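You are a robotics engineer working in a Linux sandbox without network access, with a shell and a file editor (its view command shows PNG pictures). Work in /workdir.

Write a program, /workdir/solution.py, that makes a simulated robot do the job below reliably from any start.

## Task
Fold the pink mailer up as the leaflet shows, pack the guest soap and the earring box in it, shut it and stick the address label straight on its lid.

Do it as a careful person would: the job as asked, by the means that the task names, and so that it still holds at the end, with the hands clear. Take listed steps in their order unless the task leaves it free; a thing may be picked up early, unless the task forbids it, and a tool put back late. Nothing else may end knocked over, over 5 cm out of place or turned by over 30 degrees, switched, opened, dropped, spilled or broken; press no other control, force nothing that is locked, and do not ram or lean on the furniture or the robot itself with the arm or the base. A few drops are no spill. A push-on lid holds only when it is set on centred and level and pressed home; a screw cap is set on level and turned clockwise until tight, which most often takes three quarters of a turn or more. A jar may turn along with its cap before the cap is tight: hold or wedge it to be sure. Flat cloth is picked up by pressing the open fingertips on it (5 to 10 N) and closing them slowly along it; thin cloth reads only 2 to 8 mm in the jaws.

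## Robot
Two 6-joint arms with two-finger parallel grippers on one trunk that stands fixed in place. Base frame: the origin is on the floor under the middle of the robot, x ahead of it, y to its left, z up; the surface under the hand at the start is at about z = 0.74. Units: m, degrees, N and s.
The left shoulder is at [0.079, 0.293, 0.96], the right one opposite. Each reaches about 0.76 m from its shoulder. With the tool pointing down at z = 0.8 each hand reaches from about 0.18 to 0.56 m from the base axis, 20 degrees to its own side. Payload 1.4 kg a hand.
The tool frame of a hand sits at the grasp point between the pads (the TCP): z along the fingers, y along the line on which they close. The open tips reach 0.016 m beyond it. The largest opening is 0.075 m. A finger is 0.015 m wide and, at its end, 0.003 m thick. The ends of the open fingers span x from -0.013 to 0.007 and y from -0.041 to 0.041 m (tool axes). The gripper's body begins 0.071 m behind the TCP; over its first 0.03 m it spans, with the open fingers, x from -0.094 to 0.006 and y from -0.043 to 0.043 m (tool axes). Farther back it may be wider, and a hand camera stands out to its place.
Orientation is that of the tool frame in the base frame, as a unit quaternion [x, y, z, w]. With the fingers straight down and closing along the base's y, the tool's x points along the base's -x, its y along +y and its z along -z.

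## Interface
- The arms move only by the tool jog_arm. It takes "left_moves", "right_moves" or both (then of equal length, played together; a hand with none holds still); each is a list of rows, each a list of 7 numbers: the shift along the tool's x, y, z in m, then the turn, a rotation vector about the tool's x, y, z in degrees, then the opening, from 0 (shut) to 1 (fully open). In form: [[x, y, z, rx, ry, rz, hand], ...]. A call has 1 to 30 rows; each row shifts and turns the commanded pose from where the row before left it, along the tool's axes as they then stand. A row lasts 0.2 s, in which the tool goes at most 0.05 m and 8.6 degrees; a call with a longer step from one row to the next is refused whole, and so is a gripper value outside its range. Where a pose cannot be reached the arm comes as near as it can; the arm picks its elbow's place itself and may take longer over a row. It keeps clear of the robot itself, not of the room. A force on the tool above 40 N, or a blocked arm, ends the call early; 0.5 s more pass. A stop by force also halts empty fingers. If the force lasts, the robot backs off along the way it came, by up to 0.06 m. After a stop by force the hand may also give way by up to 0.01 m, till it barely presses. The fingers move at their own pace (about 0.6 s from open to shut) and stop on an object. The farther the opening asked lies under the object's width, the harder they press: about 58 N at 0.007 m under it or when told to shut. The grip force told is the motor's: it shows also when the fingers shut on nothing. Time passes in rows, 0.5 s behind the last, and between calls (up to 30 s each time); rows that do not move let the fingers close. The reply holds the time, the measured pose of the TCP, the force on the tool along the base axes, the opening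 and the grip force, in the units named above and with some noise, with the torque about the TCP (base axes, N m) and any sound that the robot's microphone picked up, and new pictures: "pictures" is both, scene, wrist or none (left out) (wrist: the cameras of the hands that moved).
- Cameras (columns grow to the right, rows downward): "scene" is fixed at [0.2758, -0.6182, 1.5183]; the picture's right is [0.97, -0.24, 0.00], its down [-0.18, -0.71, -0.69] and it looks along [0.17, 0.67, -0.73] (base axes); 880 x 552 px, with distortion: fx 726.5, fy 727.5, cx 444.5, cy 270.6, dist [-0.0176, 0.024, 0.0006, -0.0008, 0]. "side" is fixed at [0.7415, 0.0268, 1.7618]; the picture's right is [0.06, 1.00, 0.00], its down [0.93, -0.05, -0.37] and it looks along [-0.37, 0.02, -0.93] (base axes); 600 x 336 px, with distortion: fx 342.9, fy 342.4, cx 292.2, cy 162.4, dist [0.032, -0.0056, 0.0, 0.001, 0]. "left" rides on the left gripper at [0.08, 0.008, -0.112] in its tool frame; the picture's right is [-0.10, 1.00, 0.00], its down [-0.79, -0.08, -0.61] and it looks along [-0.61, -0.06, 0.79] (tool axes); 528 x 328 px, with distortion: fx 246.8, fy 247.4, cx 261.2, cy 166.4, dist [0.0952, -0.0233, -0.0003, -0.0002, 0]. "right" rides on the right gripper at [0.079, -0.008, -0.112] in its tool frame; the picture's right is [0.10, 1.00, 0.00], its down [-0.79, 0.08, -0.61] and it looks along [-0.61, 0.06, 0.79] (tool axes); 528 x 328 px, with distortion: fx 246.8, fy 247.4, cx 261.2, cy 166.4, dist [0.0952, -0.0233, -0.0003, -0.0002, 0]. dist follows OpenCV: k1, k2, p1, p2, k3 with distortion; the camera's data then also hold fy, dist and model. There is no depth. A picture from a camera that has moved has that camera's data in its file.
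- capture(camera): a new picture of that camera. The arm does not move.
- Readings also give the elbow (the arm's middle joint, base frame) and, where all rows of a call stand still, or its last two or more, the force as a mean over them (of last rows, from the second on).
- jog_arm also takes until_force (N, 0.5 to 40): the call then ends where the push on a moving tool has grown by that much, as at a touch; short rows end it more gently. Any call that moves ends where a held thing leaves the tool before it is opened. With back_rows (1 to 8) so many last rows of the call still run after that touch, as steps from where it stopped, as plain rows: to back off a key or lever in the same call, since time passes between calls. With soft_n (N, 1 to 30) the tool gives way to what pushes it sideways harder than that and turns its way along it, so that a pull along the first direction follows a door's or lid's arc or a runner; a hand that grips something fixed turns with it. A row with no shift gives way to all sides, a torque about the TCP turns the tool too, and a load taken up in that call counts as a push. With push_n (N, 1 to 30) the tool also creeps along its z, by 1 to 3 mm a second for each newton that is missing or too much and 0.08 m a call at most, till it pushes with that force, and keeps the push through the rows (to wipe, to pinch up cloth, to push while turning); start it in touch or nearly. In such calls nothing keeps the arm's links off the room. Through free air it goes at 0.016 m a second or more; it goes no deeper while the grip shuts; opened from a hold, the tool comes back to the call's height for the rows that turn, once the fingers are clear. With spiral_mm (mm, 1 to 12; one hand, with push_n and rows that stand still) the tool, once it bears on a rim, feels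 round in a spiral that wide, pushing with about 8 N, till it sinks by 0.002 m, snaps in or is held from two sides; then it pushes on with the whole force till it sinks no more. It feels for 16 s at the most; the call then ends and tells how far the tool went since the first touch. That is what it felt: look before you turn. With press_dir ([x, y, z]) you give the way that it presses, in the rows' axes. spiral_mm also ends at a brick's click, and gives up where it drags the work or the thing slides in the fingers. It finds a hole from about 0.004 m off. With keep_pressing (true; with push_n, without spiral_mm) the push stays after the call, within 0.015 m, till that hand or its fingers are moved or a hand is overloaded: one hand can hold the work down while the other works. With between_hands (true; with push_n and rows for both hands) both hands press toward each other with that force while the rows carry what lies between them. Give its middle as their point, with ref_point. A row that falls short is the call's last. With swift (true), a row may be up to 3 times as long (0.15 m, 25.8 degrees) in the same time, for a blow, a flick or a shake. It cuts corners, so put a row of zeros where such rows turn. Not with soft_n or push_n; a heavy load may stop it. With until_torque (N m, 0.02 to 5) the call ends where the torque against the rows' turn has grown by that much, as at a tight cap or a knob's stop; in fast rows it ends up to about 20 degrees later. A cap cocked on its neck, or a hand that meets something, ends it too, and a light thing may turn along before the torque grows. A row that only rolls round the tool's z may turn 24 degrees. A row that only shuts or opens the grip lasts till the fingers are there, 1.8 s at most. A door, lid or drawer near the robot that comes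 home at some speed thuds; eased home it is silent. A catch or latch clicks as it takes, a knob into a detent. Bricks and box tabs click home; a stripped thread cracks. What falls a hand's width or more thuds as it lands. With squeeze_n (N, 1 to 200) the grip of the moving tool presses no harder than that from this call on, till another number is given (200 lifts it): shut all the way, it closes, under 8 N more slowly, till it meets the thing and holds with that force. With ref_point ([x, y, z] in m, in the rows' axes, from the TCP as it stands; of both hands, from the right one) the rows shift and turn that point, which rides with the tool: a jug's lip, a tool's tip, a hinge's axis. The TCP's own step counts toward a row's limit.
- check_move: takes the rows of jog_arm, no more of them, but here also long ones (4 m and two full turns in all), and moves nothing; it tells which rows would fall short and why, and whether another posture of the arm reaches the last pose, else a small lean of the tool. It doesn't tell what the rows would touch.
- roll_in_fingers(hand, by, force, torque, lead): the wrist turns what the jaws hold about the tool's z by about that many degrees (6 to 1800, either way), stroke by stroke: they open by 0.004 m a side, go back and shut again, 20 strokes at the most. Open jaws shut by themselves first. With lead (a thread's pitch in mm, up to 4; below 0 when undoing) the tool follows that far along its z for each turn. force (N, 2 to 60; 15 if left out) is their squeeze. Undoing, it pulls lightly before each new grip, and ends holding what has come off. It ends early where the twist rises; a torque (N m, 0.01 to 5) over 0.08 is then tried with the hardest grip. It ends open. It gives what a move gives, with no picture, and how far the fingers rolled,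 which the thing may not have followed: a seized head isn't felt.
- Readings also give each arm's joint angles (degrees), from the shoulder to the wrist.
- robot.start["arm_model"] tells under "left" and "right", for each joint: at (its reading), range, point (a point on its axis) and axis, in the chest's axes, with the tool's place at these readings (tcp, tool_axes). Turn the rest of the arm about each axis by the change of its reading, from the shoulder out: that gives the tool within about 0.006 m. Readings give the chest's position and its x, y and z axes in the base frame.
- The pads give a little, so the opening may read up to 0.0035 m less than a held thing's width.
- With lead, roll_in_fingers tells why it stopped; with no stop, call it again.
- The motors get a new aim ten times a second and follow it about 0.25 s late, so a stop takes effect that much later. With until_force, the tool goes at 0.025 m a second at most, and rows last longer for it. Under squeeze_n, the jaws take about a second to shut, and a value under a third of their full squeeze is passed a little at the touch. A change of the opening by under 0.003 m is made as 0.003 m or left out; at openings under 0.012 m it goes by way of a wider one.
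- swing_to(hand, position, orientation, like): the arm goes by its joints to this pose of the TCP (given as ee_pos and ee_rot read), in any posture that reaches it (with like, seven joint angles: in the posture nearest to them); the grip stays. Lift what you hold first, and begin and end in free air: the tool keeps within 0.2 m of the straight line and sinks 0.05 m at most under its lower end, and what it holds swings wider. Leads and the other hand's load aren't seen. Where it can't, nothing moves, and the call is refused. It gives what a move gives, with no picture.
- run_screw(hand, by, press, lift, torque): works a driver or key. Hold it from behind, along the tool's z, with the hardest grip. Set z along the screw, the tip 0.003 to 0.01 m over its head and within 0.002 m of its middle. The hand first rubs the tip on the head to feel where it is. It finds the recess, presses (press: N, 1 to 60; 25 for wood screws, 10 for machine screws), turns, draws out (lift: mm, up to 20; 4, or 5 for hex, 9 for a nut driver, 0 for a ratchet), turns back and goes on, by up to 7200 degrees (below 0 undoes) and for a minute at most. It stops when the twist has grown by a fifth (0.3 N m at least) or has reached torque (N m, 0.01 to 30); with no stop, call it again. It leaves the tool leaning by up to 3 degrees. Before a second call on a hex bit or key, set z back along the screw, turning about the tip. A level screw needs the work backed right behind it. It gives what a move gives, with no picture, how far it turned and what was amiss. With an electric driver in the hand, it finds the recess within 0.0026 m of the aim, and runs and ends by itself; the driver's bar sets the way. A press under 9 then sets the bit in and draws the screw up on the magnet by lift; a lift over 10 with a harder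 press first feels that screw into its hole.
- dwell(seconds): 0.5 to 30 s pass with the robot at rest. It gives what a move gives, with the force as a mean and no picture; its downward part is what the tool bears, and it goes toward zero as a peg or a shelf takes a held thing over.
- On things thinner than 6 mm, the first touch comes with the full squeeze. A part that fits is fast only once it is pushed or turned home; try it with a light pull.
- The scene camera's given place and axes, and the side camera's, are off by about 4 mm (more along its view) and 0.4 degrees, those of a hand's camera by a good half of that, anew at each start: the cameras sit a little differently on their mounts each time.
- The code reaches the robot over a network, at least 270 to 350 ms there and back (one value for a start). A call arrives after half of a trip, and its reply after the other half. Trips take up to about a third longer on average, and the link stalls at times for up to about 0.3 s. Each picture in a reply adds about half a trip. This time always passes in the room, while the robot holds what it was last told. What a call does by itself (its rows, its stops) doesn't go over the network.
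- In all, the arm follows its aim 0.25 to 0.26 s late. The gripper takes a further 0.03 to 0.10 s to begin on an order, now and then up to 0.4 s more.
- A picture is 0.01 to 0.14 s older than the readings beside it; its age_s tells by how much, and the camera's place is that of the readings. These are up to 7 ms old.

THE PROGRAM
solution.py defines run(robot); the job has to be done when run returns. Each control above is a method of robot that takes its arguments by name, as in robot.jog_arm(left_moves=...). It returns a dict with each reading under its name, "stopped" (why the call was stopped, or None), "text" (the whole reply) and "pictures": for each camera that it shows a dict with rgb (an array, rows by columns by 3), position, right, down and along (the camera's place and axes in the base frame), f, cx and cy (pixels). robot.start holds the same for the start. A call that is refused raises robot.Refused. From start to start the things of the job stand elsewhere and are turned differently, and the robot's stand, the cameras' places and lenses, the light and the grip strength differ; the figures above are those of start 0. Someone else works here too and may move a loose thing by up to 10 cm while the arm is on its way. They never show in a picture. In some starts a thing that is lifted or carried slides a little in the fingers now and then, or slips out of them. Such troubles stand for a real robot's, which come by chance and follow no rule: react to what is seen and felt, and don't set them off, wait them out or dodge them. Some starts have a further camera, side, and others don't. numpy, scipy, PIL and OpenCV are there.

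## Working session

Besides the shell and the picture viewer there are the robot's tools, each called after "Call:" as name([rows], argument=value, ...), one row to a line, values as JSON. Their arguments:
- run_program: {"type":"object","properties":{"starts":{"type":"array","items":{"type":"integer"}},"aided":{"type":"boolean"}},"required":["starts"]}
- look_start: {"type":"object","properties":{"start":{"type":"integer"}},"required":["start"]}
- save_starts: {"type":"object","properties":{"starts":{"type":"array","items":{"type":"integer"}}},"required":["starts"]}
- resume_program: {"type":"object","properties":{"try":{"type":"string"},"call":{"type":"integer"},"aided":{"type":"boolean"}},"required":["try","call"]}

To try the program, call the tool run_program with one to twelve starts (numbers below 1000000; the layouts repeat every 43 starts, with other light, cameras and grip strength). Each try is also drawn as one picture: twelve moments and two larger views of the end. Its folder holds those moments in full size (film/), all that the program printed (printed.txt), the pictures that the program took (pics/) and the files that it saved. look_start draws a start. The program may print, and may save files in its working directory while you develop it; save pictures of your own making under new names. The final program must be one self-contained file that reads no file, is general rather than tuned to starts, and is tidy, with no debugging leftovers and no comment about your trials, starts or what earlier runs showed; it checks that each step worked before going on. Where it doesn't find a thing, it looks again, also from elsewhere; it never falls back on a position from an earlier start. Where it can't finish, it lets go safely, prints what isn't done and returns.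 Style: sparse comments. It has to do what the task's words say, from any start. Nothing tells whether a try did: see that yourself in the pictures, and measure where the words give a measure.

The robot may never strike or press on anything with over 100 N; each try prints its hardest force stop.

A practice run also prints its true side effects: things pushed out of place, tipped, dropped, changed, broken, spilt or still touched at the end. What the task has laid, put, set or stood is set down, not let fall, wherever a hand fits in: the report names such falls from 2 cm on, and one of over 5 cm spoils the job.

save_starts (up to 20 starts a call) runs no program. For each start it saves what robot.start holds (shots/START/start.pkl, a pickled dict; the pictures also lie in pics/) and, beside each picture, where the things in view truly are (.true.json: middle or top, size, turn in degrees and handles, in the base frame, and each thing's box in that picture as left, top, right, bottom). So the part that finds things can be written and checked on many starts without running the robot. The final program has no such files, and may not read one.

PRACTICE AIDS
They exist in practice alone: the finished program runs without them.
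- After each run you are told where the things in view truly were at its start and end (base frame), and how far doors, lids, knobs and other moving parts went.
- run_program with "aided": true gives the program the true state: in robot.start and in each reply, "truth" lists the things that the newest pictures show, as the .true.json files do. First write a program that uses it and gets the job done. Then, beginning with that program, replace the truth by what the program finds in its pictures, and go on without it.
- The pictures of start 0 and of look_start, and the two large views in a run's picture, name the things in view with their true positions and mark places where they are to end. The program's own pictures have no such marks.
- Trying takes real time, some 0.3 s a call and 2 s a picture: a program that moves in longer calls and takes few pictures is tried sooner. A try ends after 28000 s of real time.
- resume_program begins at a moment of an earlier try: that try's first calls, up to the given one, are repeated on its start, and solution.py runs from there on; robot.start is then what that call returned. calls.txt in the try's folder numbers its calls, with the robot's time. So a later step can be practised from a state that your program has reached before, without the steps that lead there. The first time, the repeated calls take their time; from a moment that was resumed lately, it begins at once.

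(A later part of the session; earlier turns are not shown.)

```bash
cd /workdir; sed -n 300,570p dev/job.py
```

```text
        self.brace(pin, stroke)
        self.run(stroke, pin, pictures="wrist")

    def fold_front_ear(self, hand):
        s = SIDE[hand]
        self.run(self.pin(OTHER[hand], (-s * 48, 20), 20, lean=27, above=22), self.aside(hand), pictures="wrist")
        self.locate()
        lean = max(0.0, 58 * cos(self.angles.get("front", 88)))
        key = lambda x, y, z, tilt, gap: ((s * x, y, z), rot(X * tilt) @ upright(-s * X, 28), gap)
        way = [key(126, -85 - lean, 16, 18, 0), key(134, -56, 16, 18, 0), key(130, -36, 17, 18, 0),
               key(118, -22, 22, 14, 42 + lean), key(97, -16, 26, 6, 42 + lean / 2), key(75, -22, 28, 0, 35),
               key(62, -34, 28, 0, 22)]
        stroke = Stroke(self, hand, way[0][1], Y).arrive(way[0][0])
        for k in way[1:]:
            stroke.to(*k)
        self.run(stroke.to(*key(58, -48, 28, 0, 4)).wait(1), pictures="wrist")
        for p, R, gap in way[:2:-1]:
            stroke.to(p, R, gap + 3, step=18)
        self.run(stroke.by(Z * 65, step=30), pictures="wrist")

    def take_back_ear(self, hand, angle, spot, lean):
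        """Pinches a back ear at a spot (along the wall, off the wall) while the back wall stands at that angle."""
        p = at(panel_poses({"back": angle})["back"], (SIDE[hand] * 88.5, 51.5 + spot[0], spot[1]))
        while lean < 20 and not self.reaches(hand, placed(self.M, p + 40 * Z, upright(Y, lean))):
            lean += 2
        stroke = Stroke(self, hand, upright(Y, lean), gap=36).arrive(p, 115)
        self.run(stroke.to(gap=0).wait(1), squeeze_n=200, pictures="wrist")
        return stroke, lean

    def turn_back(self, stroke, by):
        T = about(vec(0, 51.5, CARD / 2), X * by / 10)
        for _ in range(10):
            stroke.to(at(T, stroke.p), T[:3, :3] @ stroke.R, force=-3 * Z)

    def raise_back(self, hand):
        """Turns the back wall up by its ears, hand over hand; this hand ends holding it down."""
        first, lean = self.take_back_ear(OTHER[hand], 0, (34, 31), 0)
        angle = 56 - lean
        self.turn_back(first, angle)
        self.run(first, pictures="wrist")
        self.locate()
        second, _ = self.take_back_ear(hand, angle, (38, 27), 4)
        self.run(first.to(gap=36).wait(1).by(-45 * first.R[:, 2], step=25), pictures="wrist")
        self.turn_back(second, 91 - angle)
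        self.run(second.to(force=-14 * Z, rows=2), self.aside(OTHER[hand]), pictures="wrist")
        self.locate()
        if self.angles["back"] < 84:
            self.turn_back(second, min(20, 93 - self.angles["back"]))
            self.run(second.to(force=-16 * Z, rows=2), pictures="wrist")
            self.locate()
        return second

    def roll_side(self, hand):
        """Scoops a side flap up, turns its inner wall over the ears and pinches its tab into the slot."""
        s = SIDE[hand]
        crease, R = Crease((s * 93.3, -2), -s * X, 61), upright(Y, 33)
        stroke = Stroke(self, hand, crease.tilted(R, 42), crease.inward).arrive(crease.point(-140, 8), 70)
        self.run(stroke, pictures="wrist")
        for u, z, tilt, gap in ((-118, 9, 42, 0), (-100, 20, 42, 0), (-82, 38, 42, 30), (-62, 57, 42, 58),
                                (-35, 74, 42, 66), (-5, 82, 42, 70), (22, 80, 42, 70), (42, 72, 40, 66)):
            stroke.to(crease.point(u, z), crease.tilted(R, tilt), gap)
        self.run(stroke, pictures="wrist")
        for u, z, tilt, gap in ((52, 55, 24, 61), (49, 36, 10, 54), (40, 22, 2, 44), (31, 14, 0, 35)):
            stroke.to(crease.point(u, z), crease.tilted(R, tilt), gap)
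        self.run(stroke, pictures="wrist", squeeze_n=200)
        self.run(stroke.to(crease.point(4, 14), gap=0, rows=4).wait(2), pictures="wrist")
        return stroke

    def clicked(self):
        return "click" in str(self.reply.get("heard", ""))

    def lock_side(self, stroke):
        """Strokes the pinched inner wall down under a light grip till its tab clicks home."""
        locked = self.clicked()
        for force in (0, 16, 24, 32):
            if not locked:
                self.run(stroke.to(force=-force * Z, rows=2).wait(2), squeeze_n=9, pictures="wrist")
                locked = self.clicked()
        stroke.p = stroke.reached()
        self.run(stroke.to(force=-12 * Z, rows=2).wait(1), squeeze_n=200)
        return locked or self.clicked()

    def let_go(self, stroke, gap=30):
        stroke.to(rows=1).to(gap=gap).wait(1)
        self.run(stroke.by(-75 * stroke.R[:, 2], step=25), pictures="wrist")

    def in_panel(self, name):
        return panel_poses(self.angles)[name]

    def lid_pose(self, hand, lean):
        """The lid's frame, and tool axes that close across the lid with the fingers leaning in from the hand's side."""
        F, s = self.in_panel("lid"), SIDE[hand]
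        return F, F[:3, :3] @ facing(vec(-s * sin(lean), -cos(lean), 0), vec(-s, 1, 0))

    def hold_lid(self, hand):
        s, (F, R) = SIDE[hand], self.lid_pose(hand, 70)
        stroke = Stroke(self, hand, R, gap=50).arrive(at(F, (s * 165, 165, 1.5)), 110)
        stroke.to(at(F, (s * 120, 156, 1.5)), step=20).to(at(F, (s * 64, 154, 1.5)), step=20)
        self.run(stroke.to(gap=0).wait(1), squeeze_n=200, pictures="wrist")
        return stroke

    def fold_over(self, hand, holder, hinge, out, lean, push):
        """One finger sweeps a flap of the standing lid round its crease, then the two pinch it flat."""
        F, R = self.lid_pose(hand, lean)
        along = lambda angle: F[:3, :3] @ (out * cos(angle) + Z * sin(angle))
        spot = lambda angle, radius: at(F, (*hinge, CARD / 2)) + radius * along(angle)
        stroke = Stroke(self, hand, R, F[:3, 2]).arrive(spot(-24, 76), 110).to(spot(-36, 44), step=18)
        for angle, gap, share in ((-12, 0, 0.2), (8, 18, 0.6), (30, 34, 0.9), (55, 48, 1), (80, 56, 1), (103, 56, 1), (125, 48, 0.8)):
            stroke.to(spot(angle, 36), gap=gap, force=share * push * along(angle + 90))
        self.brace(holder, stroke, 1)
        self.run(stroke, holder, pictures="wrist")
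        stroke.to(spot(150, 35), gap=24, force=-0.4 * push * along(0)).to(spot(175, 34), gap=0, rows=2).wait(1)
        self.brace(holder, stroke, 1)
        self.run(stroke, holder, squeeze_n=200, pictures="wrist")
        return stroke, [(spot(angle, radius), None, gap) for angle, radius, gap in ((140, 34, 32), (105, 36, 46), (70, 42, 52), (28, 82, 52))]

    def leave(self, stroke, way):
        for key in way:
            stroke.to(*key, step=18)
        self.run(stroke, pictures="wrist")

    def fold_lid_flaps(self):
        holder = self.hold_lid("left")
        self.locate()
        self.leave(*self.fold_over("right", holder, (25, 212.1), Y, 55, 5))
        self.run(self.aside("right", 200), pictures="wrist")
        self.locate()
        right = self.fold_over("right", holder, (82.1, 148), X, 70, 3)
        self.run(holder.to(gap=40).by(-115 * X, step=25), pictures="wrist")
        self.locate()
        left = self.fold_over("left", right[0], (-82.1, 148), -X, 70, 3)
        self.leave(*left)
        shift = (at(inv(self.M), (375, -35, TABLE))) * (1, 1, 0)
        self.leave(right[0].by(shift, step=15), [(p + shift, R, gap) for p, R, gap in right[1]])

    def shut_lid(self, hand):
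        """One hand squeezes the tuck flap toward the lid and steers it in; the other presses the lid home."""
        s, R = SIDE[hand], upright(-SIDE[hand] * X, 25)
        fold = lambda lid, tuck: panel_poses({"back": 90, "lid": lid, "tuck": tuck})

        def grip(lid, tuck):
            T = fold(lid, tuck)
            front = at(T["tuck"], (s * 42, 241, 0))
            d = at(T["lid"], (s * 42, 180, 0)) - front
            return front, rot(X * max(0, np.degrees(np.arctan2(d[2], d[1])))) @ R, np.linalg.norm(d)

        lid, tuck = self.angles["lid"] + self.angles["back"] - 90, self.angles["tuck"]
        stroke = Stroke(self, hand, R, -Y, 60).arrive(grip(lid, tuck)[0] + 20 * Z, 190)
        for angle in np.linspace(lid, max(lid, 42), 6):
            stroke.to(grip(angle, tuck + 5)[0])
        self.run(stroke, pictures="wrist")
        for key in ((44, 100), (43, 118), (44, 134), (54, 134), (64, 134), (72, 132)):
            stroke.to(*grip(*key), step=8)
            self.run(stroke, pictures="wrist", squeeze_n=15)
        self.locate()
        spot = lambda lid: at(fold(lid, 90)["lid"], (-s * 48, 172, 0))
        press = self.pin(OTHER[hand], spot(74), 4, 130, lean=33, tilt=-5)
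        self.run(press, pictures="wrist")
        self.run(stroke.to(gap=stroke.gap + 6).by(-70 * stroke.R[:, 2], step=15), pictures="wrist")
        self.run(press.to(spot(82), force=-6 * Z, rows=2).to(spot(90), force=-22 * Z, rows=4).wait(1), pictures="wrist")
        self.run(press.to(rows=2).by(50 * Z, step=15), pictures="wrist")

    def carry_thing(self, hand, start, goal, lean, width):
        """Takes a flat thing across its X, from one pose to another (both in the mailer's frame)."""
        tip, R = vec(0, 4, 6), upright(Y, lean)
        stroke = Stroke(self, hand, start[:3, :3] @ R, gap=OPEN).arrive(at(start, tip + 30 * Z), 120)
        self.run(stroke.to(at(start, tip)).wait(1), pictures="wrist")
        self.run(stroke.to(gap=0).wait(5), squeeze_n=16, pictures="wrist")
        if abs(self.width(hand) - width) > 6:
            raise Trouble("the fingers missed a thing")
        above = at(goal, tip + 72 * Z)
        stroke = Stroke(self, hand, goal[:3, :3] @ R).arrive((SIDE[hand] * 170, -70, 110), 110)
        stroke.to(above - 40 * Y + 10 * Z, step=35).to(above, step=20)
        self.run(stroke.wait(1), pictures="wrist")
        self.run(stroke.to(at(goal, tip), force=-2 * Z).wait(1), pictures="wrist")
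        stroke.to(gap=width + 9, rows=1).wait(2).to(above - 10 * Y, step=20).by(vec(0, -50, 30), step=25)
        self.run(stroke, pictures="wrist")

    def slide(self, way, span, height, force=7):
        """Two fingertips press on the blank and take it through the places in way."""
        moves = [inv(self.M) @ M for M in way]
        across = self.M[:3, :3].T @ rot(-Z * yaw_of(moves[-1]) / 2) @ -Y
        strokes = []
        for hand, s in SIDE.items():
            p = s * span * across + Z * height
            tips = [at(M, p) for M in way]
            far = max(tips, key=lambda t: np.linalg.norm((t - self.arms[hand].points[0])[:2]))
            R = facing(leaning((-s * across, 62 - 0.45 * span)), -s * across)
            R = self.M[:3, :3].T @ self.eased(hand, pose(far + Z * 30, self.M[:3, :3] @ R))[:3, :3]
            strokes.append(Stroke(self, hand, R).arrive(p + Z * 12, 90 + height / 2).to(p - Z * 3, force=-3 * Z, step=6).wait(1))
        self.run(*strokes)
        for stroke in strokes:
            stroke.touched(height)
            p, R = stroke.p * (1, 1, 0) + Z * height, stroke.R
            for T in moves:
                lead = 0.5 * force * unit((at(T, p) - stroke.p) * (1, 1, 0) + 1e-6)
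                stroke.to(at(T, p), rot(Z * yaw_of(T) / 2) @ R, force=lead - force * Z, step=40)
        self.run(*strokes)
        for _ in range(2):
            lags = [(stroke.p - stroke.reached()) * (1, 1, 0) for stroke in strokes]
            if max(map(np.linalg.norm, lags)) > 6:
                self.run(*(stroke.to(force=stroke.force + np.clip(0.3 * lag, -3, 3), rows=2)
                           for stroke, lag in zip(strokes, lags)))
        for stroke in strokes:
            stroke.to(stroke.reached() * (1, 1, 0) + Z * height, force=-force * Z, rows=2).to(rows=2).by(Z * 30, step=15)
        self.run(*strokes)
        self.M = way[-1]

    def bring(self, goal, span=88, height=CARD):
        for _ in range(6):
            turn = wrap(yaw_of(goal) - yaw_of(self.M))
            shift = goal[:3, 3] - self.M[:3, 3]
            if abs(turn) < 7 and np.linalg.norm(shift[:2]) < 20:
                return
            parts = max(1, np.ceil(abs(turn) / 68))
            count = int(max(abs(turn) / parts / 5, np.linalg.norm(shift) / 12, 2))
            self.slide([pose(self.M[:3, 3] + s * shift, rot(Z * s * turn / parts) @ self.M[:3, :3])
                        for s in np.arange(1, count + 1) / count], span, height)
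            self.clear()


    def label_poses(self, F, R, height):
        p = vec(0, -20, height + 5)
        return [placed(F, p + d, R) for d in (0 * Z, -35 * R[:, 2] * (1, 1, 0), vec(0, -15, 50))]

    def label_plan(self, label):
        """Tool axes that reach the label's free edge, and a place for the mailer where they reach its lid."""
        grips = [(pitch, turn, side) for pitch in (15, 22, 30, 38, 46) for turn in (0, 15, -15, 30, -30) for side in (1, -1)]
        places = [(x, y, turn) for x in (420, 460, 500) for y in (-25, -70, 20) for turn in range(-60, 61, 15)]
        for pitch, turn, side in sorted(grips, key=lambda g: g[0] + 0.4 * abs(g[1])):
            grip = lambda pitch: rot(-X * pitch) @ rot(Z * turn) @ facing(Y, side * X)
            take, lay = grip(pitch), grip(max(pitch, 23))
            rolled = [placed(label, (0, -20, FEEDER), rot(Y * roll) @ take) for roll in (22, -22)]
            if self.reaches("right", *self.label_poses(label, take, FEEDER), *rolled, room=70):
                for x, y, turn in sorted(places, key=lambda p: p[0] + abs(p[1] + 25) + 2 * abs(p[2])):
                    M = flat_pose(x, y, turn - 90)
                    if self.reaches("right", *self.label_poses(M @ pose(20 * X), lay, LID), room=100):
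                        return take, lay, M
        raise Unreachable("the label is out of reach")

    def pinch_label(self, R, x=0):
        p = vec(x - 6 * R[0, 2], -20, FEEDER - 10 * R[2, 2])
        stroke = Stroke(self, "right", R, gap=24).arrive(p - 35 * R[:, 2] * (1, 1, 0), 150)
        self.run(stroke.to(p, step=8), pictures="wrist")
        self.run(stroke.to(p + 0.6 * (p - stroke.reached())).wait(1))
        self.run(stroke.to(gap=0).wait(2), squeeze_n=200, pictures="wrist")
        return stroke

    def lay_label(self, R, grip):
        centre = vec(20, 0, LID)
        p = centre + grip
        stroke = Stroke(self, "right", R).arrive(p + 45 * Z, 160)
        self.run(stroke, pictures="wrist")
        self.run(stroke.to(p + 20 * Z).wait(1), pictures="wrist")
        self.run(stroke.to(p + 8 * Z, step=5).wait(1), pictures="wrist")
        pin = self.pin("left", centre + (-28, 22, 0), 6, 130, lean=30, tilt=-5, heading=25)
        self.run(pin, pictures="wrist")
        self.run(stroke.to(gap=8).by(3 * Z).wait(1), pictures="wrist")
        self.run(stroke.by(-30 * R[:, 2] * (1, 1, 0), step=6), pictures="wrist")
        self.run(stroke.by(vec(30, -5, 30), step=20).by(vec(130, 0, 10), step=35), pictures="wrist")
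        self.run(self.aside("right", 130))
        pin = self.pin("left", centre + (30, 22, 0), 6, 80, lean=20)
        for x, y in ((0, 22), (0, 0), (30, 0), (30, -22), (0, -22), (-30, -22), (-30, 0)):
            pin.to(rows=1).by(12 * Z).to(centre + (x, y, 12), step=30).by(-12 * Z).to(force=-6 * Z).wait(1)
        self.run(pin.to().by(50 * Z, step=20), pictures="wrist")
```

```bash
cd /workdir; cat dev/first.py solution.py dev/harness.py dev/lo.sh dev/local.py dev/dry.py
```

```text
"aided top level for experiments"
from job import *
from harness import *
def attempt(j,f,*a,**k):
    try: f(*a,**k); ok=True
    except Trouble as e: j.robot.say('TROUBLE',f.__name__,e,[f'{x.name}:{x.lineno}' for x in traceback.extract_tb(e.__traceback__)][1:5]); ok=False
    for _ in range(2):
        try: j.clear(); break
        except Trouble as e: j.robot.say('TROUBLE clear',e)
    j.robot.capture(camera='scene'); j.locate()
    return ok
fake=lambda j:isinstance(j.robot.rb,Fake)
def until(j,test,f,*a,n=2,sets={}):
    for _ in range(n):
        if not test():
            attempt(j,f,*a)
            if fake(j): j.robot.A.update(sets); j.locate()
    if not test(): raise Trouble('gave up '+f.__name__)
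def thing(j,n):
    t=j.robot.O.get(n) or common.load(startno()%43)[1][n]
    return j.bias@flat_pose(1000*t['centre'][0],1000*t['centre'][1],t['yaw'])
def creases(j):
    A=lambda n:j.robot.A.get(n,0)
    for h in HANDS: until(j,lambda:A(h+' top')+A(h+' inner')>12,j.lift_side,h,n=3,sets={h+' top':15})
    for h in HANDS[::-1]: until(j,lambda:A(h+' back ear')>70,j.fold_back_ear,h,n=3,sets={h+' back ear':90})
    if fake(j): j.robot.A['front']=0; j.fold_front=lambda h:j.robot.A.update(front=88)
    until(j,lambda:A('front')>68,j.fold_front,'left',n=3)
    for h in HANDS: until(j,lambda:A(h+' front ear')>70,j.fold_front_ear,h,sets={h+' front ear':90})
def walls(j):
    hold=j.raise_back('right')
    a=j.roll_side('left'); j.robot.say('   locked',j.lock_side(a))
    j.let_go(hold); j.run(j.aside('right'),pictures='wrist'); j.locate()
    b=j.roll_side('right'); j.robot.say('   locked',j.lock_side(b))
    j.let_go(a,24); j.let_go(b,24)
    if fake(j): j.robot.A.update({'back':90,'left wall':90,'right wall':90})
def pack(j):
    for n,w,x in (('guest soap',45,-36),('earring box',50,28)):
        I=inv(j.M)@thing(j,n); goal=pose((x,2,CARD))
        for a in sorted(range(0,360,90),key=lambda a:abs(wrap(yaw_of(I)+a+45))):
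            if n=='guest soap' and a%180==0: continue
            T=pose(I[:3,3]*(1,1,0),rot(Z*(yaw_of(I)+a)))
            lean=next((l for l in (32,20,8) if j.reaches('left',*[placed(j.M@T,(0,4,z),upright(Y,l)) for z in (6,60)])),None)
            if lean==32: break
        j.robot.say('   pack',n,round(yaw_of(T)),lean)
        if fake(j): j.width=lambda h:w
        try: j.carry_thing('left',T,goal,32,w); j.locate()
        except Trouble as e: j.robot.say('TROUBLE carry',e)
def label_look(j):
    rim=panel_rim([(-45,-33),(45,-33),(45,33),(-45,33)],3); rim[:,0,2]=0
    j.run(Stroke(j,'right',j.M[:3,:3].T@j.eased('right',placed(j.M,(0,-30,130),upright(Y,25)))[:3,:3],gap=OPEN).arrive((0,-30,130),130).wait(1),pictures='wrist')
    if not fake(j):
        v=j.view('right'); v.T=j.camera('right',v); v.pink=v.log.min(2); v.dark=-9
        T,_,good=v.fit(inv(v.T)@j.M@pose((0,0,75.3)),rim,(22,12,6,3,3),[15]*3+[2]*3); P=v.T@T
        M=pose(P[:3,3]-Z*75,rot(Z*yaw_of(P))); j.robot.say('   label fit',offset(inv(j.M)@M),good.mean()); j.bias=M@inv(j.M)@j.bias; j.M=M
class Free(Exception): pass
def release(j,st,variant):
    p0,R=st.p,st.R; z0=st.reached()[2]
    def go(tag,check=True,**k):
        try: j.run(st.wait(1),pictures='wrist',**k)
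        except Blocked: pass
        t=j.robot.O.get('address label'); f=j.robot.O.get('label feeder'); up=st.reached()[2]-z0
        j.robot.say('   ',tag,'up',round(up,1),'m',np.round(100*j.M[:3,:3].T@np.array(j.reply['right_moment'])),'tilt',t and t['tilt'],f and f['tilt'])
        if check and up>19 and not fake(j): raise Free
    def roll(a):
        st.to(p0,R); T=about(vec(p0[0],0,75),Y*a); st.to(at(T,p0),T[:3,:3]@R,rows=abs(a)/4); go(f'roll {a}',False)
        st.to(p0+3*Z,R,rows=abs(a)/5); go('unroll',False); st.to(p0+28*Z); go('lift')
    try:
        if 'light' in variant:
            go('light',squeeze_n=6); st.to(p0+20*Z); go('light up'); st.to(p0+28*Z); go('light up'); st.to(p0); go('back',squeeze_n=200)
        if 'pull' in variant:
            for f in (0,6,12): st.to(p0+28*Z,force=f*Z); go(f'up {f}')
            st.to(p0+10*Z,force=-8*Y); go('back 8'); st.to(p0+28*Z); go('lift')
        if 'close' in variant:
            for dz in (6,-5):
                st.to(p0+dz*Z,gap=20).wait(2); go('open',False); st.to(gap=0).wait(2); go(f'close {dz}',False); st.to(p0+28*Z); go('lift')
        for a in (12,-12,17,-17,22,-22,27,-27):
            try: roll(a*(-1 if 'minus' in variant else 1))
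            except Unreachable: pass
    except Free: return True
    return fake(j)
def label(j,x,variant,lay):
    take,layR,M=j.label_plan(thing(j,'address label')); j.robot.say('   plan',take[:,2]*10,take[:,0]*10,M[:2,3],round(yaw_of(M)))
    if lay: attempt(j,j.bring,M,60,LID)
    M,b=j.M,j.bias
    try:
        j.M=thing(j,'address label'); label_look(j)
        st=j.pinch_label(take,x); grip=st.p*(1,1,0)+3*Z
        free=release(j,st,variant); j.robot.say('   FREE',free)
        if not free: j.run(st.to(grip+75*Z,take).to(gap=20).wait(2)); j.run(st.by(-50*Y),pictures='wrist'); return
        j.run(st.by(vec(0,-12,25)),pictures='wrist')
    finally: j.M,j.bias=M,b
    if lay: j.lay_label(layR,grip)
import sys; sys.path.insert(0,'/workdir/dev')
from first import *
RES=None
class J(Aided,Job): pass
V={20:(30,'pull'),18:(-30,'pull'),4:(14,'pull'),13:(0,'light'),0:(0,'close'),6:(14,'minus'),1:(0,''),25:(-14,''),61:(0,'minus'),63:(-30,'minus')}
def script(j):
    j.find_blank(); j.calibrate(); j.lock(); j.locate(); shut=False
    try:
        attempt(j,j.bring,flat_pose(410,-25,-90)); creases(j)
        attempt(j,walls,j); A=j.angles
        if min(A['left wall'],A['right wall'])>80:
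            attempt(j,pack,j)
            if attempt(j,j.fold_lid_flaps) or fake(j):
                if fake(j): j.angles.update(tuck=85)
                attempt(j,j.shut_lid,'left'); shut=j.angles['lid']>70 or fake(j)
    except Trouble as e: j.robot.say('END',e)
    attempt(j,label,j,*V[startno()],shut)
def run(robot): runjob(robot,J,script,RES)
"dev only: logging proxy, offline stand-in, clearance model"
import sys,os,time,pickle,glob,traceback; sys.path.insert(0,'/workdir/dev')
from core import *
import common
np.set_printoptions(suppress=True,precision=1,linewidth=220)
AB={'front wall':'front','back wall':'back','lid':'lid','tuck flap':'tuck'}
for h in HANDS:
    for a,b in (('front ear','front ear'),('back ear','back ear'),('lid wing','wing'),('outer wall','wall'),('wall top','top'),('inner wall','inner')): AB[f'{h} {a}']=f'{h} {b}'
short=lambda n:(''.join(w[0] for w in n.split()).upper()+('g' if 'wing' in n else '')) if ' ' in n else n[0].upper()
def startno():
    m=re.search(r'start(\d+)',os.getcwd()); return int(m.group(1)) if m else 20
def truth_of(r):
    A={};M=None;O={}
    for t in r.get('truth') or []:
        n=t['name']
        if n=='pink mailer': M=t
        elif n.startswith('pink mailer ') and 'now' in t: A[AB.get(n[12:],n[12:])]=t['now']
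        else: O[n]=t
    return M,A,O
def capsules(arm,q,gap):
    T,P,ax=arm.chain(q); C=[]; g=gap/2
    t=lambda *p:at(T,p)
    for s in (1,-1):
        C+=[('tip',t(-1,s*(g+2),12),t(-8,s*(g+4),-12),4),('finger',t(-8,s*(g+5),-15),t(-15,s*(g+10),-62),13),('finger',t(-18,s*(g+4),-15),t(-62,s*(g+8),-66),10)]
        C+=[('body',t(-16,s*24,-93),t(-72,s*24,-93),24)]
    C+=[('cam',t(80,0,-112),t(88,0,-124),20),('stalk',t(0,0,-125),t(80,0,-122),8),('motor',t(-43,0,-115),P[5],33),('j5',P[5],P[4],36),('j4',P[4],P[3],38),('fore',P[3],P[2],36),('upper',P[2],P[1],40)]
    return C
def segd(a,b,c,d):
    s=np.linspace(0,1,12)[:,None]; P=a+(b-a)*s; e=d-c; u=np.clip((P-c)@e/(e@e+1e-9),0,1); return np.linalg.norm(P-c-u[:,None]*e,axis=1).min()
def clearance(arms,q,gap):
    L,R=[capsules(arms[h],q[h],gap[h]) for h in HANDS]
    A,B=[np.array([[c[1],c[2]] for c in C]) for C in (L,R)]; ra,rb=[np.array([c[3] for c in C]) for C in (L,R)]
    P=A[:,None,:1]+(A[:,None,1:]-A[:,None,:1])*np.linspace(0,1,12)[:,None]; c=B[None,:,:1]; e=B[None,:,1:]-c
    u=np.clip(((P-c)*e).sum(-1,keepdims=True)/((e*e).sum(-1,keepdims=True)+1e-9),0,1); D=np.linalg.norm(P-c-u*e,axis=-1).min(-1)-ra[:,None]-rb
    i,k=np.unravel_index(D.argmin(),D.shape); best=(round(D[i,k]),L[i][0],R[k][0])
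    for C in (L,R):
        for n,a,b,r in C[:-1]:
            for p in (a,b): best=min(best,(round(np.hypot(p[0]-80,max(abs(p[1])-150,0))-r) if p[0]>80 or abs(p[1])>150 else -1,n,'trunk'))
    return best
class Proxy:
    def __init__(s,robot,n0=0):
        s.rb=robot; s.start=robot.start; s.Refused=robot.Refused; s.n=n0; s.log=[]; s.f=open('log.txt','w'); s.job=None; s.t0=time.time(); s.M=None; s.A={}; s.O=truth_of(robot.start)[2]; s.seen={}; s.last=robot.start; s.states={}
        s.log.append(dict(robot.start,n=n0,tag='start',M=None))
    def say(s,*a): print(*a,file=s.f,flush=True)
    def __getattr__(s,name):
        def call(**k):
            s.snap()
            r=getattr(s.rb,name)(**k); s.n+=1; s.note(name,r,k); return r
        return call
    def snap(s):
        j=s.job
        if j is not None:
            try: s.states[s.n]=pickle.dumps({k:v for k,v in j.__dict__.items() if k not in('robot','reply')})
            except Exception as e: pass
    def note(s,name,r,k):
        st=[f for f in traceback.extract_stack() if not f.filename.endswith('harness.py') and f.name not in('play','move','<module>','run','<lambda>','view','_run_code','_run_module_code','run_path','_run_module_as_main')]
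        tag=f'{st[-1].name}:{st[-1].lineno}' if st else ''
        if 'left_ee_pos' in r: s.last=r
        M,A,O=truth_of(r); s.A.update(A); j=s.job; out=[f"{s.n} {s.last['clock']:.0f}s {tag}"]; Mj=getattr(j,'M',None)
        if j is not None and Mj is not None and name!='capture':
            keep=j.reply; j.reply=s.last
            for h in HANDS:
                if h+'_moves' in k or name!='jog_arm':
                    out.append(f"{h[0]}{at(inv(Mj)@j.tool(h),TIP)} F{np.round(Mj[:3,:3].T@np.array(s.last[h+'_contact_force'])).astype(int)} w{j.width(h):.1f}")
            j.reply=keep
        if M is not None and Mj is not None:
            d=inv(Mj)@flat_pose(1000*M['centre'][0],1000*M['centre'][1],M['yaw']); out.append(f"M({d[0,3]:.0f},{d[1,3]:.0f},{yaw_of(d):.0f}"+(f",t{M['tilt']})" if M['tilt'] else ')'))
        s.O.update(O)
        for n,t in O.items():
            if n in('guest soap','earring box','address label','label feeder') and Mj is not None:
                d=inv(Mj)@getattr(j,'bias',np.eye(4))@pose(1000*np.array(t['centre']),rot(Z*t['yaw'])); w=f"{n.split()[-1]}({d[0,3]:.0f},{d[1,3]:.0f},{d[2,3]:.0f},{yaw_of(d):.0f},t{t['tilt']})"
                key=(tuple(np.round(t['centre'],3)),round(t['yaw']),t['tilt'])
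                if s.seen.setdefault(n,key)!=key: out.append(w); s.seen[n]=key
        out.append(' '.join(f"{short(n)}={v:.0f}" for n,v in sorted(A.items())))
        if r.get('stopped'): out.append('STOP '+r['stopped'][11:75])
        for key,v in r.items():
            if 'reach' in key or 'heard' in key or 'sound' in key or 'hits' in key or 'microphone' in key: out.append(f'!! {key[:22]}: {str(v)[:150]}')
        s.say(*out); s.log.append(dict({**s.last,'pictures':{}},**r,n=s.n,tag=tag,M=Mj,wall=time.time()-s.t0,kw=k,A=dict(s.A)))
    def close(s):
        s.snap(); s.say('wall',round(time.time()-s.t0)); pickle.dump(s.log,open('log.pkl','wb')); pickle.dump(s.states,open('states.pkl','wb'))
def runjob(robot,cls,script,resume=None):
    p=Proxy(robot,resume[1] if resume else 0)
    if resume:
        j=cls.__new__(cls); j.__dict__.update(pickle.loads(pickle.load(open(f'/workdir/runs/{resume[0]}/states.pkl','rb'))[resume[1]])); j.robot=p; j.reply=robot.start
        if 'left_ee_pos' not in j.reply: j.reply=p.last=[e for e in pickle.load(open(f'/workdir/runs/{resume[0]}/log.pkl','rb')) if e['n']==resume[1]][0]
    else: j=cls(p)
    p.job=j
    if isinstance(robot,Fake): cls.sight=lambda *a,**k:None
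    try: script(j)
    except Exception:
        p.say(traceback.format_exc()[-900:])
        if isinstance(robot,Fake): traceback.print_exc()
    p.close()
class Fake:
    "arms follow the rows exactly; reports reach and arm-arm clearance"
    class Refused(Exception): pass
    def __init__(s,start,resume=None):
        st,T=common.load(start%43); s.start=dict(st); s.pics=st['pictures']; rig=Rig(s); s.arms=rig.arms; s.T=dict(rig.aim); s.n=0
        if resume:
            s.start=dict([e for e in pickle.load(open(f'/workdir/runs/{resume[0]}/log.pkl','rb')) if e['n']==resume[1]][0]); s.n=resume[1]
            S=pickle.loads(pickle.load(open(f'/workdir/runs/{resume[0]}/states.pkl','rb'))[resume[1]]); s.T=dict(S['aim']); s.arms=S['arms']
        s.r={k:v for k,v in s.start.items() if k.startswith(HANDS) and 'reach' not in k}; s.r.update(clock=0,pictures={},stopped=None); s.trace=[]
    def jog_arm(s,**k):
        r=dict(s.r); s.n+=1; n=max(len(k.get(h+'_moves',[])) for h in HANDS); q={h:np.array(r[h+'_joint angles'])[Arm.JOINTS] for h in HANDS}; worst=(999,); assert 0<n<=30
        for i in range(n):
            for h in HANDS:
                if h+'_moves' not in k: continue
                row=np.array(k[h+'_moves'][i]); assert np.linalg.norm(row[:3])<=0.05 and (np.linalg.norm(row[3:6])<=8.6),row
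                s.T[h]=s.T[h]@nudge(row[:6]*[1000,1000,1000,1,1,1]); r[h+'_width']=row[6]*0.075
                try: q[h]=s.arms[h].joints_for(s.T[h],q[h],-0.3) if not s.arms[h].error.any() else s.arms[h].solve(s.T[h],q[h])
                except Unreachable: print('SHORT',s.n,i,h,q[h])
            gap={h:r[h+'_width']*1000 for h in HANDS}; worst=min(worst,clearance(s.arms,q,gap)+(i,)); s.trace.append((s.n,dict(q),gap))
        if worst[0]<60: print('call',s.n,'clearance',worst)
        for h in HANDS: r[h+'_joint angles']=np.insert(q[h],2,0); r[h+'_ee_pos']=s.T[h][:3,3]/1000; r[h+'_ee_rot']=Rotation.from_matrix(s.T[h][:3,:3]).as_quat()
        r['clock']+=0.2*n+0.9; s.r=r; return r
    def capture(s,camera): return {'pictures':{camera:s.pics.get(camera,s.pics['scene'])}}
    def dwell(s,seconds): return s.r
    def swing_to(s,**k): return s.r
def true_M(j):
    M,_,_=truth_of(j.reply)
    return None if M is None else flat_pose(1000*M['centre'][0],1000*M['centre'][1],M['yaw'])
class Aided:
    "locate() from the truth, shifted as the calibration saw it"
    def lock(j):
        T=true_M(j); j.bias=np.eye(4) if T is None else j.M@inv(T)
    def locate(j,*a,**k):
        if true_M(j) is not None: j.M=j.bias@true_M(j)
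        j.angles={**{n:0 for n in PANELS},**j.robot.A}
    def lifted(j,name):
        A=j.robot.A; return sum(A.get(n,0) for n in ([name] if 'inner' not in name else [name[:-5]+x for x in('inner','top','wall')]))>12
python3 $1 > /tmp/o.txt 2>&1; cp /tmp/o.txt /workdir/runs/zz/log.txt; python3 /workdir/dev/show.py zz "${2:-.}" | sed -E 's/([lr])\.f[01]>/\1>/g; s/([lr]>[A-Za-z]+) (([lr]>[A-Za-z]+ )*)\1 /\1 \2/g; s/([lr]>[A-Za-z]+) (([lr]>[A-Za-z]+ )*)\1 /\1 \2/g; s/!! hits://'
"run job scripts in the stand-in; perception is replaced by the truth plus noise"
import sys; sys.path.insert(0,'/workdir/dev')
from harness import *
from sim import Sim
from job import *
os.makedirs('/tmp/dry',exist_ok=True); os.chdir('/tmp/dry')
Sim.clearance=staticmethod(clearance)
class Local(Job):
    lifted=Aided.lifted
    noise=0
    def locate(j,*a,**k):
        s=j.robot.rb; M=s.mailer(); n=s.rng.normal(size=3)*j.noise*[1,1,.4]; j.M=flat_pose(M[0,3]+n[0],M[1,3]+n[1],yaw_of(M)+n[2]); j.angles=s.angles()
def make(x=390,y=0,yaw=-90,quiet=False,noise=0,**kw):
    kw.setdefault('things',{'guest soap':flat_pose(420,330,20),'earring box':flat_pose(330,350,50)})
    s=Sim(20,M=flat_pose(x,y,yaw),**kw); p=Proxy(s); j=Local(p); p.job=j; j.noise=noise; j.locate(); p.snap=lambda:None
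    if not quiet: p.f=sys.stdout; s.film=[]
    return s,j
def angles(s): return {short(n):round(v) for n,v in s.angles().items() if abs(v)>1.5}
import sys,os; sys.path.insert(0,'/workdir/dev'); sys.path.insert(0,'/workdir')
import solution, harness
for n in sys.argv[1:]:
    os.makedirs(f'/tmp/d_start{n}',exist_ok=True); os.chdir(f'/tmp/d_start{n}')
    f=harness.Fake(int(n),getattr(solution,'RES',None)); solution.run(f); print(n,'calls',f.n,'sim time',round(f.r['clock']))
```

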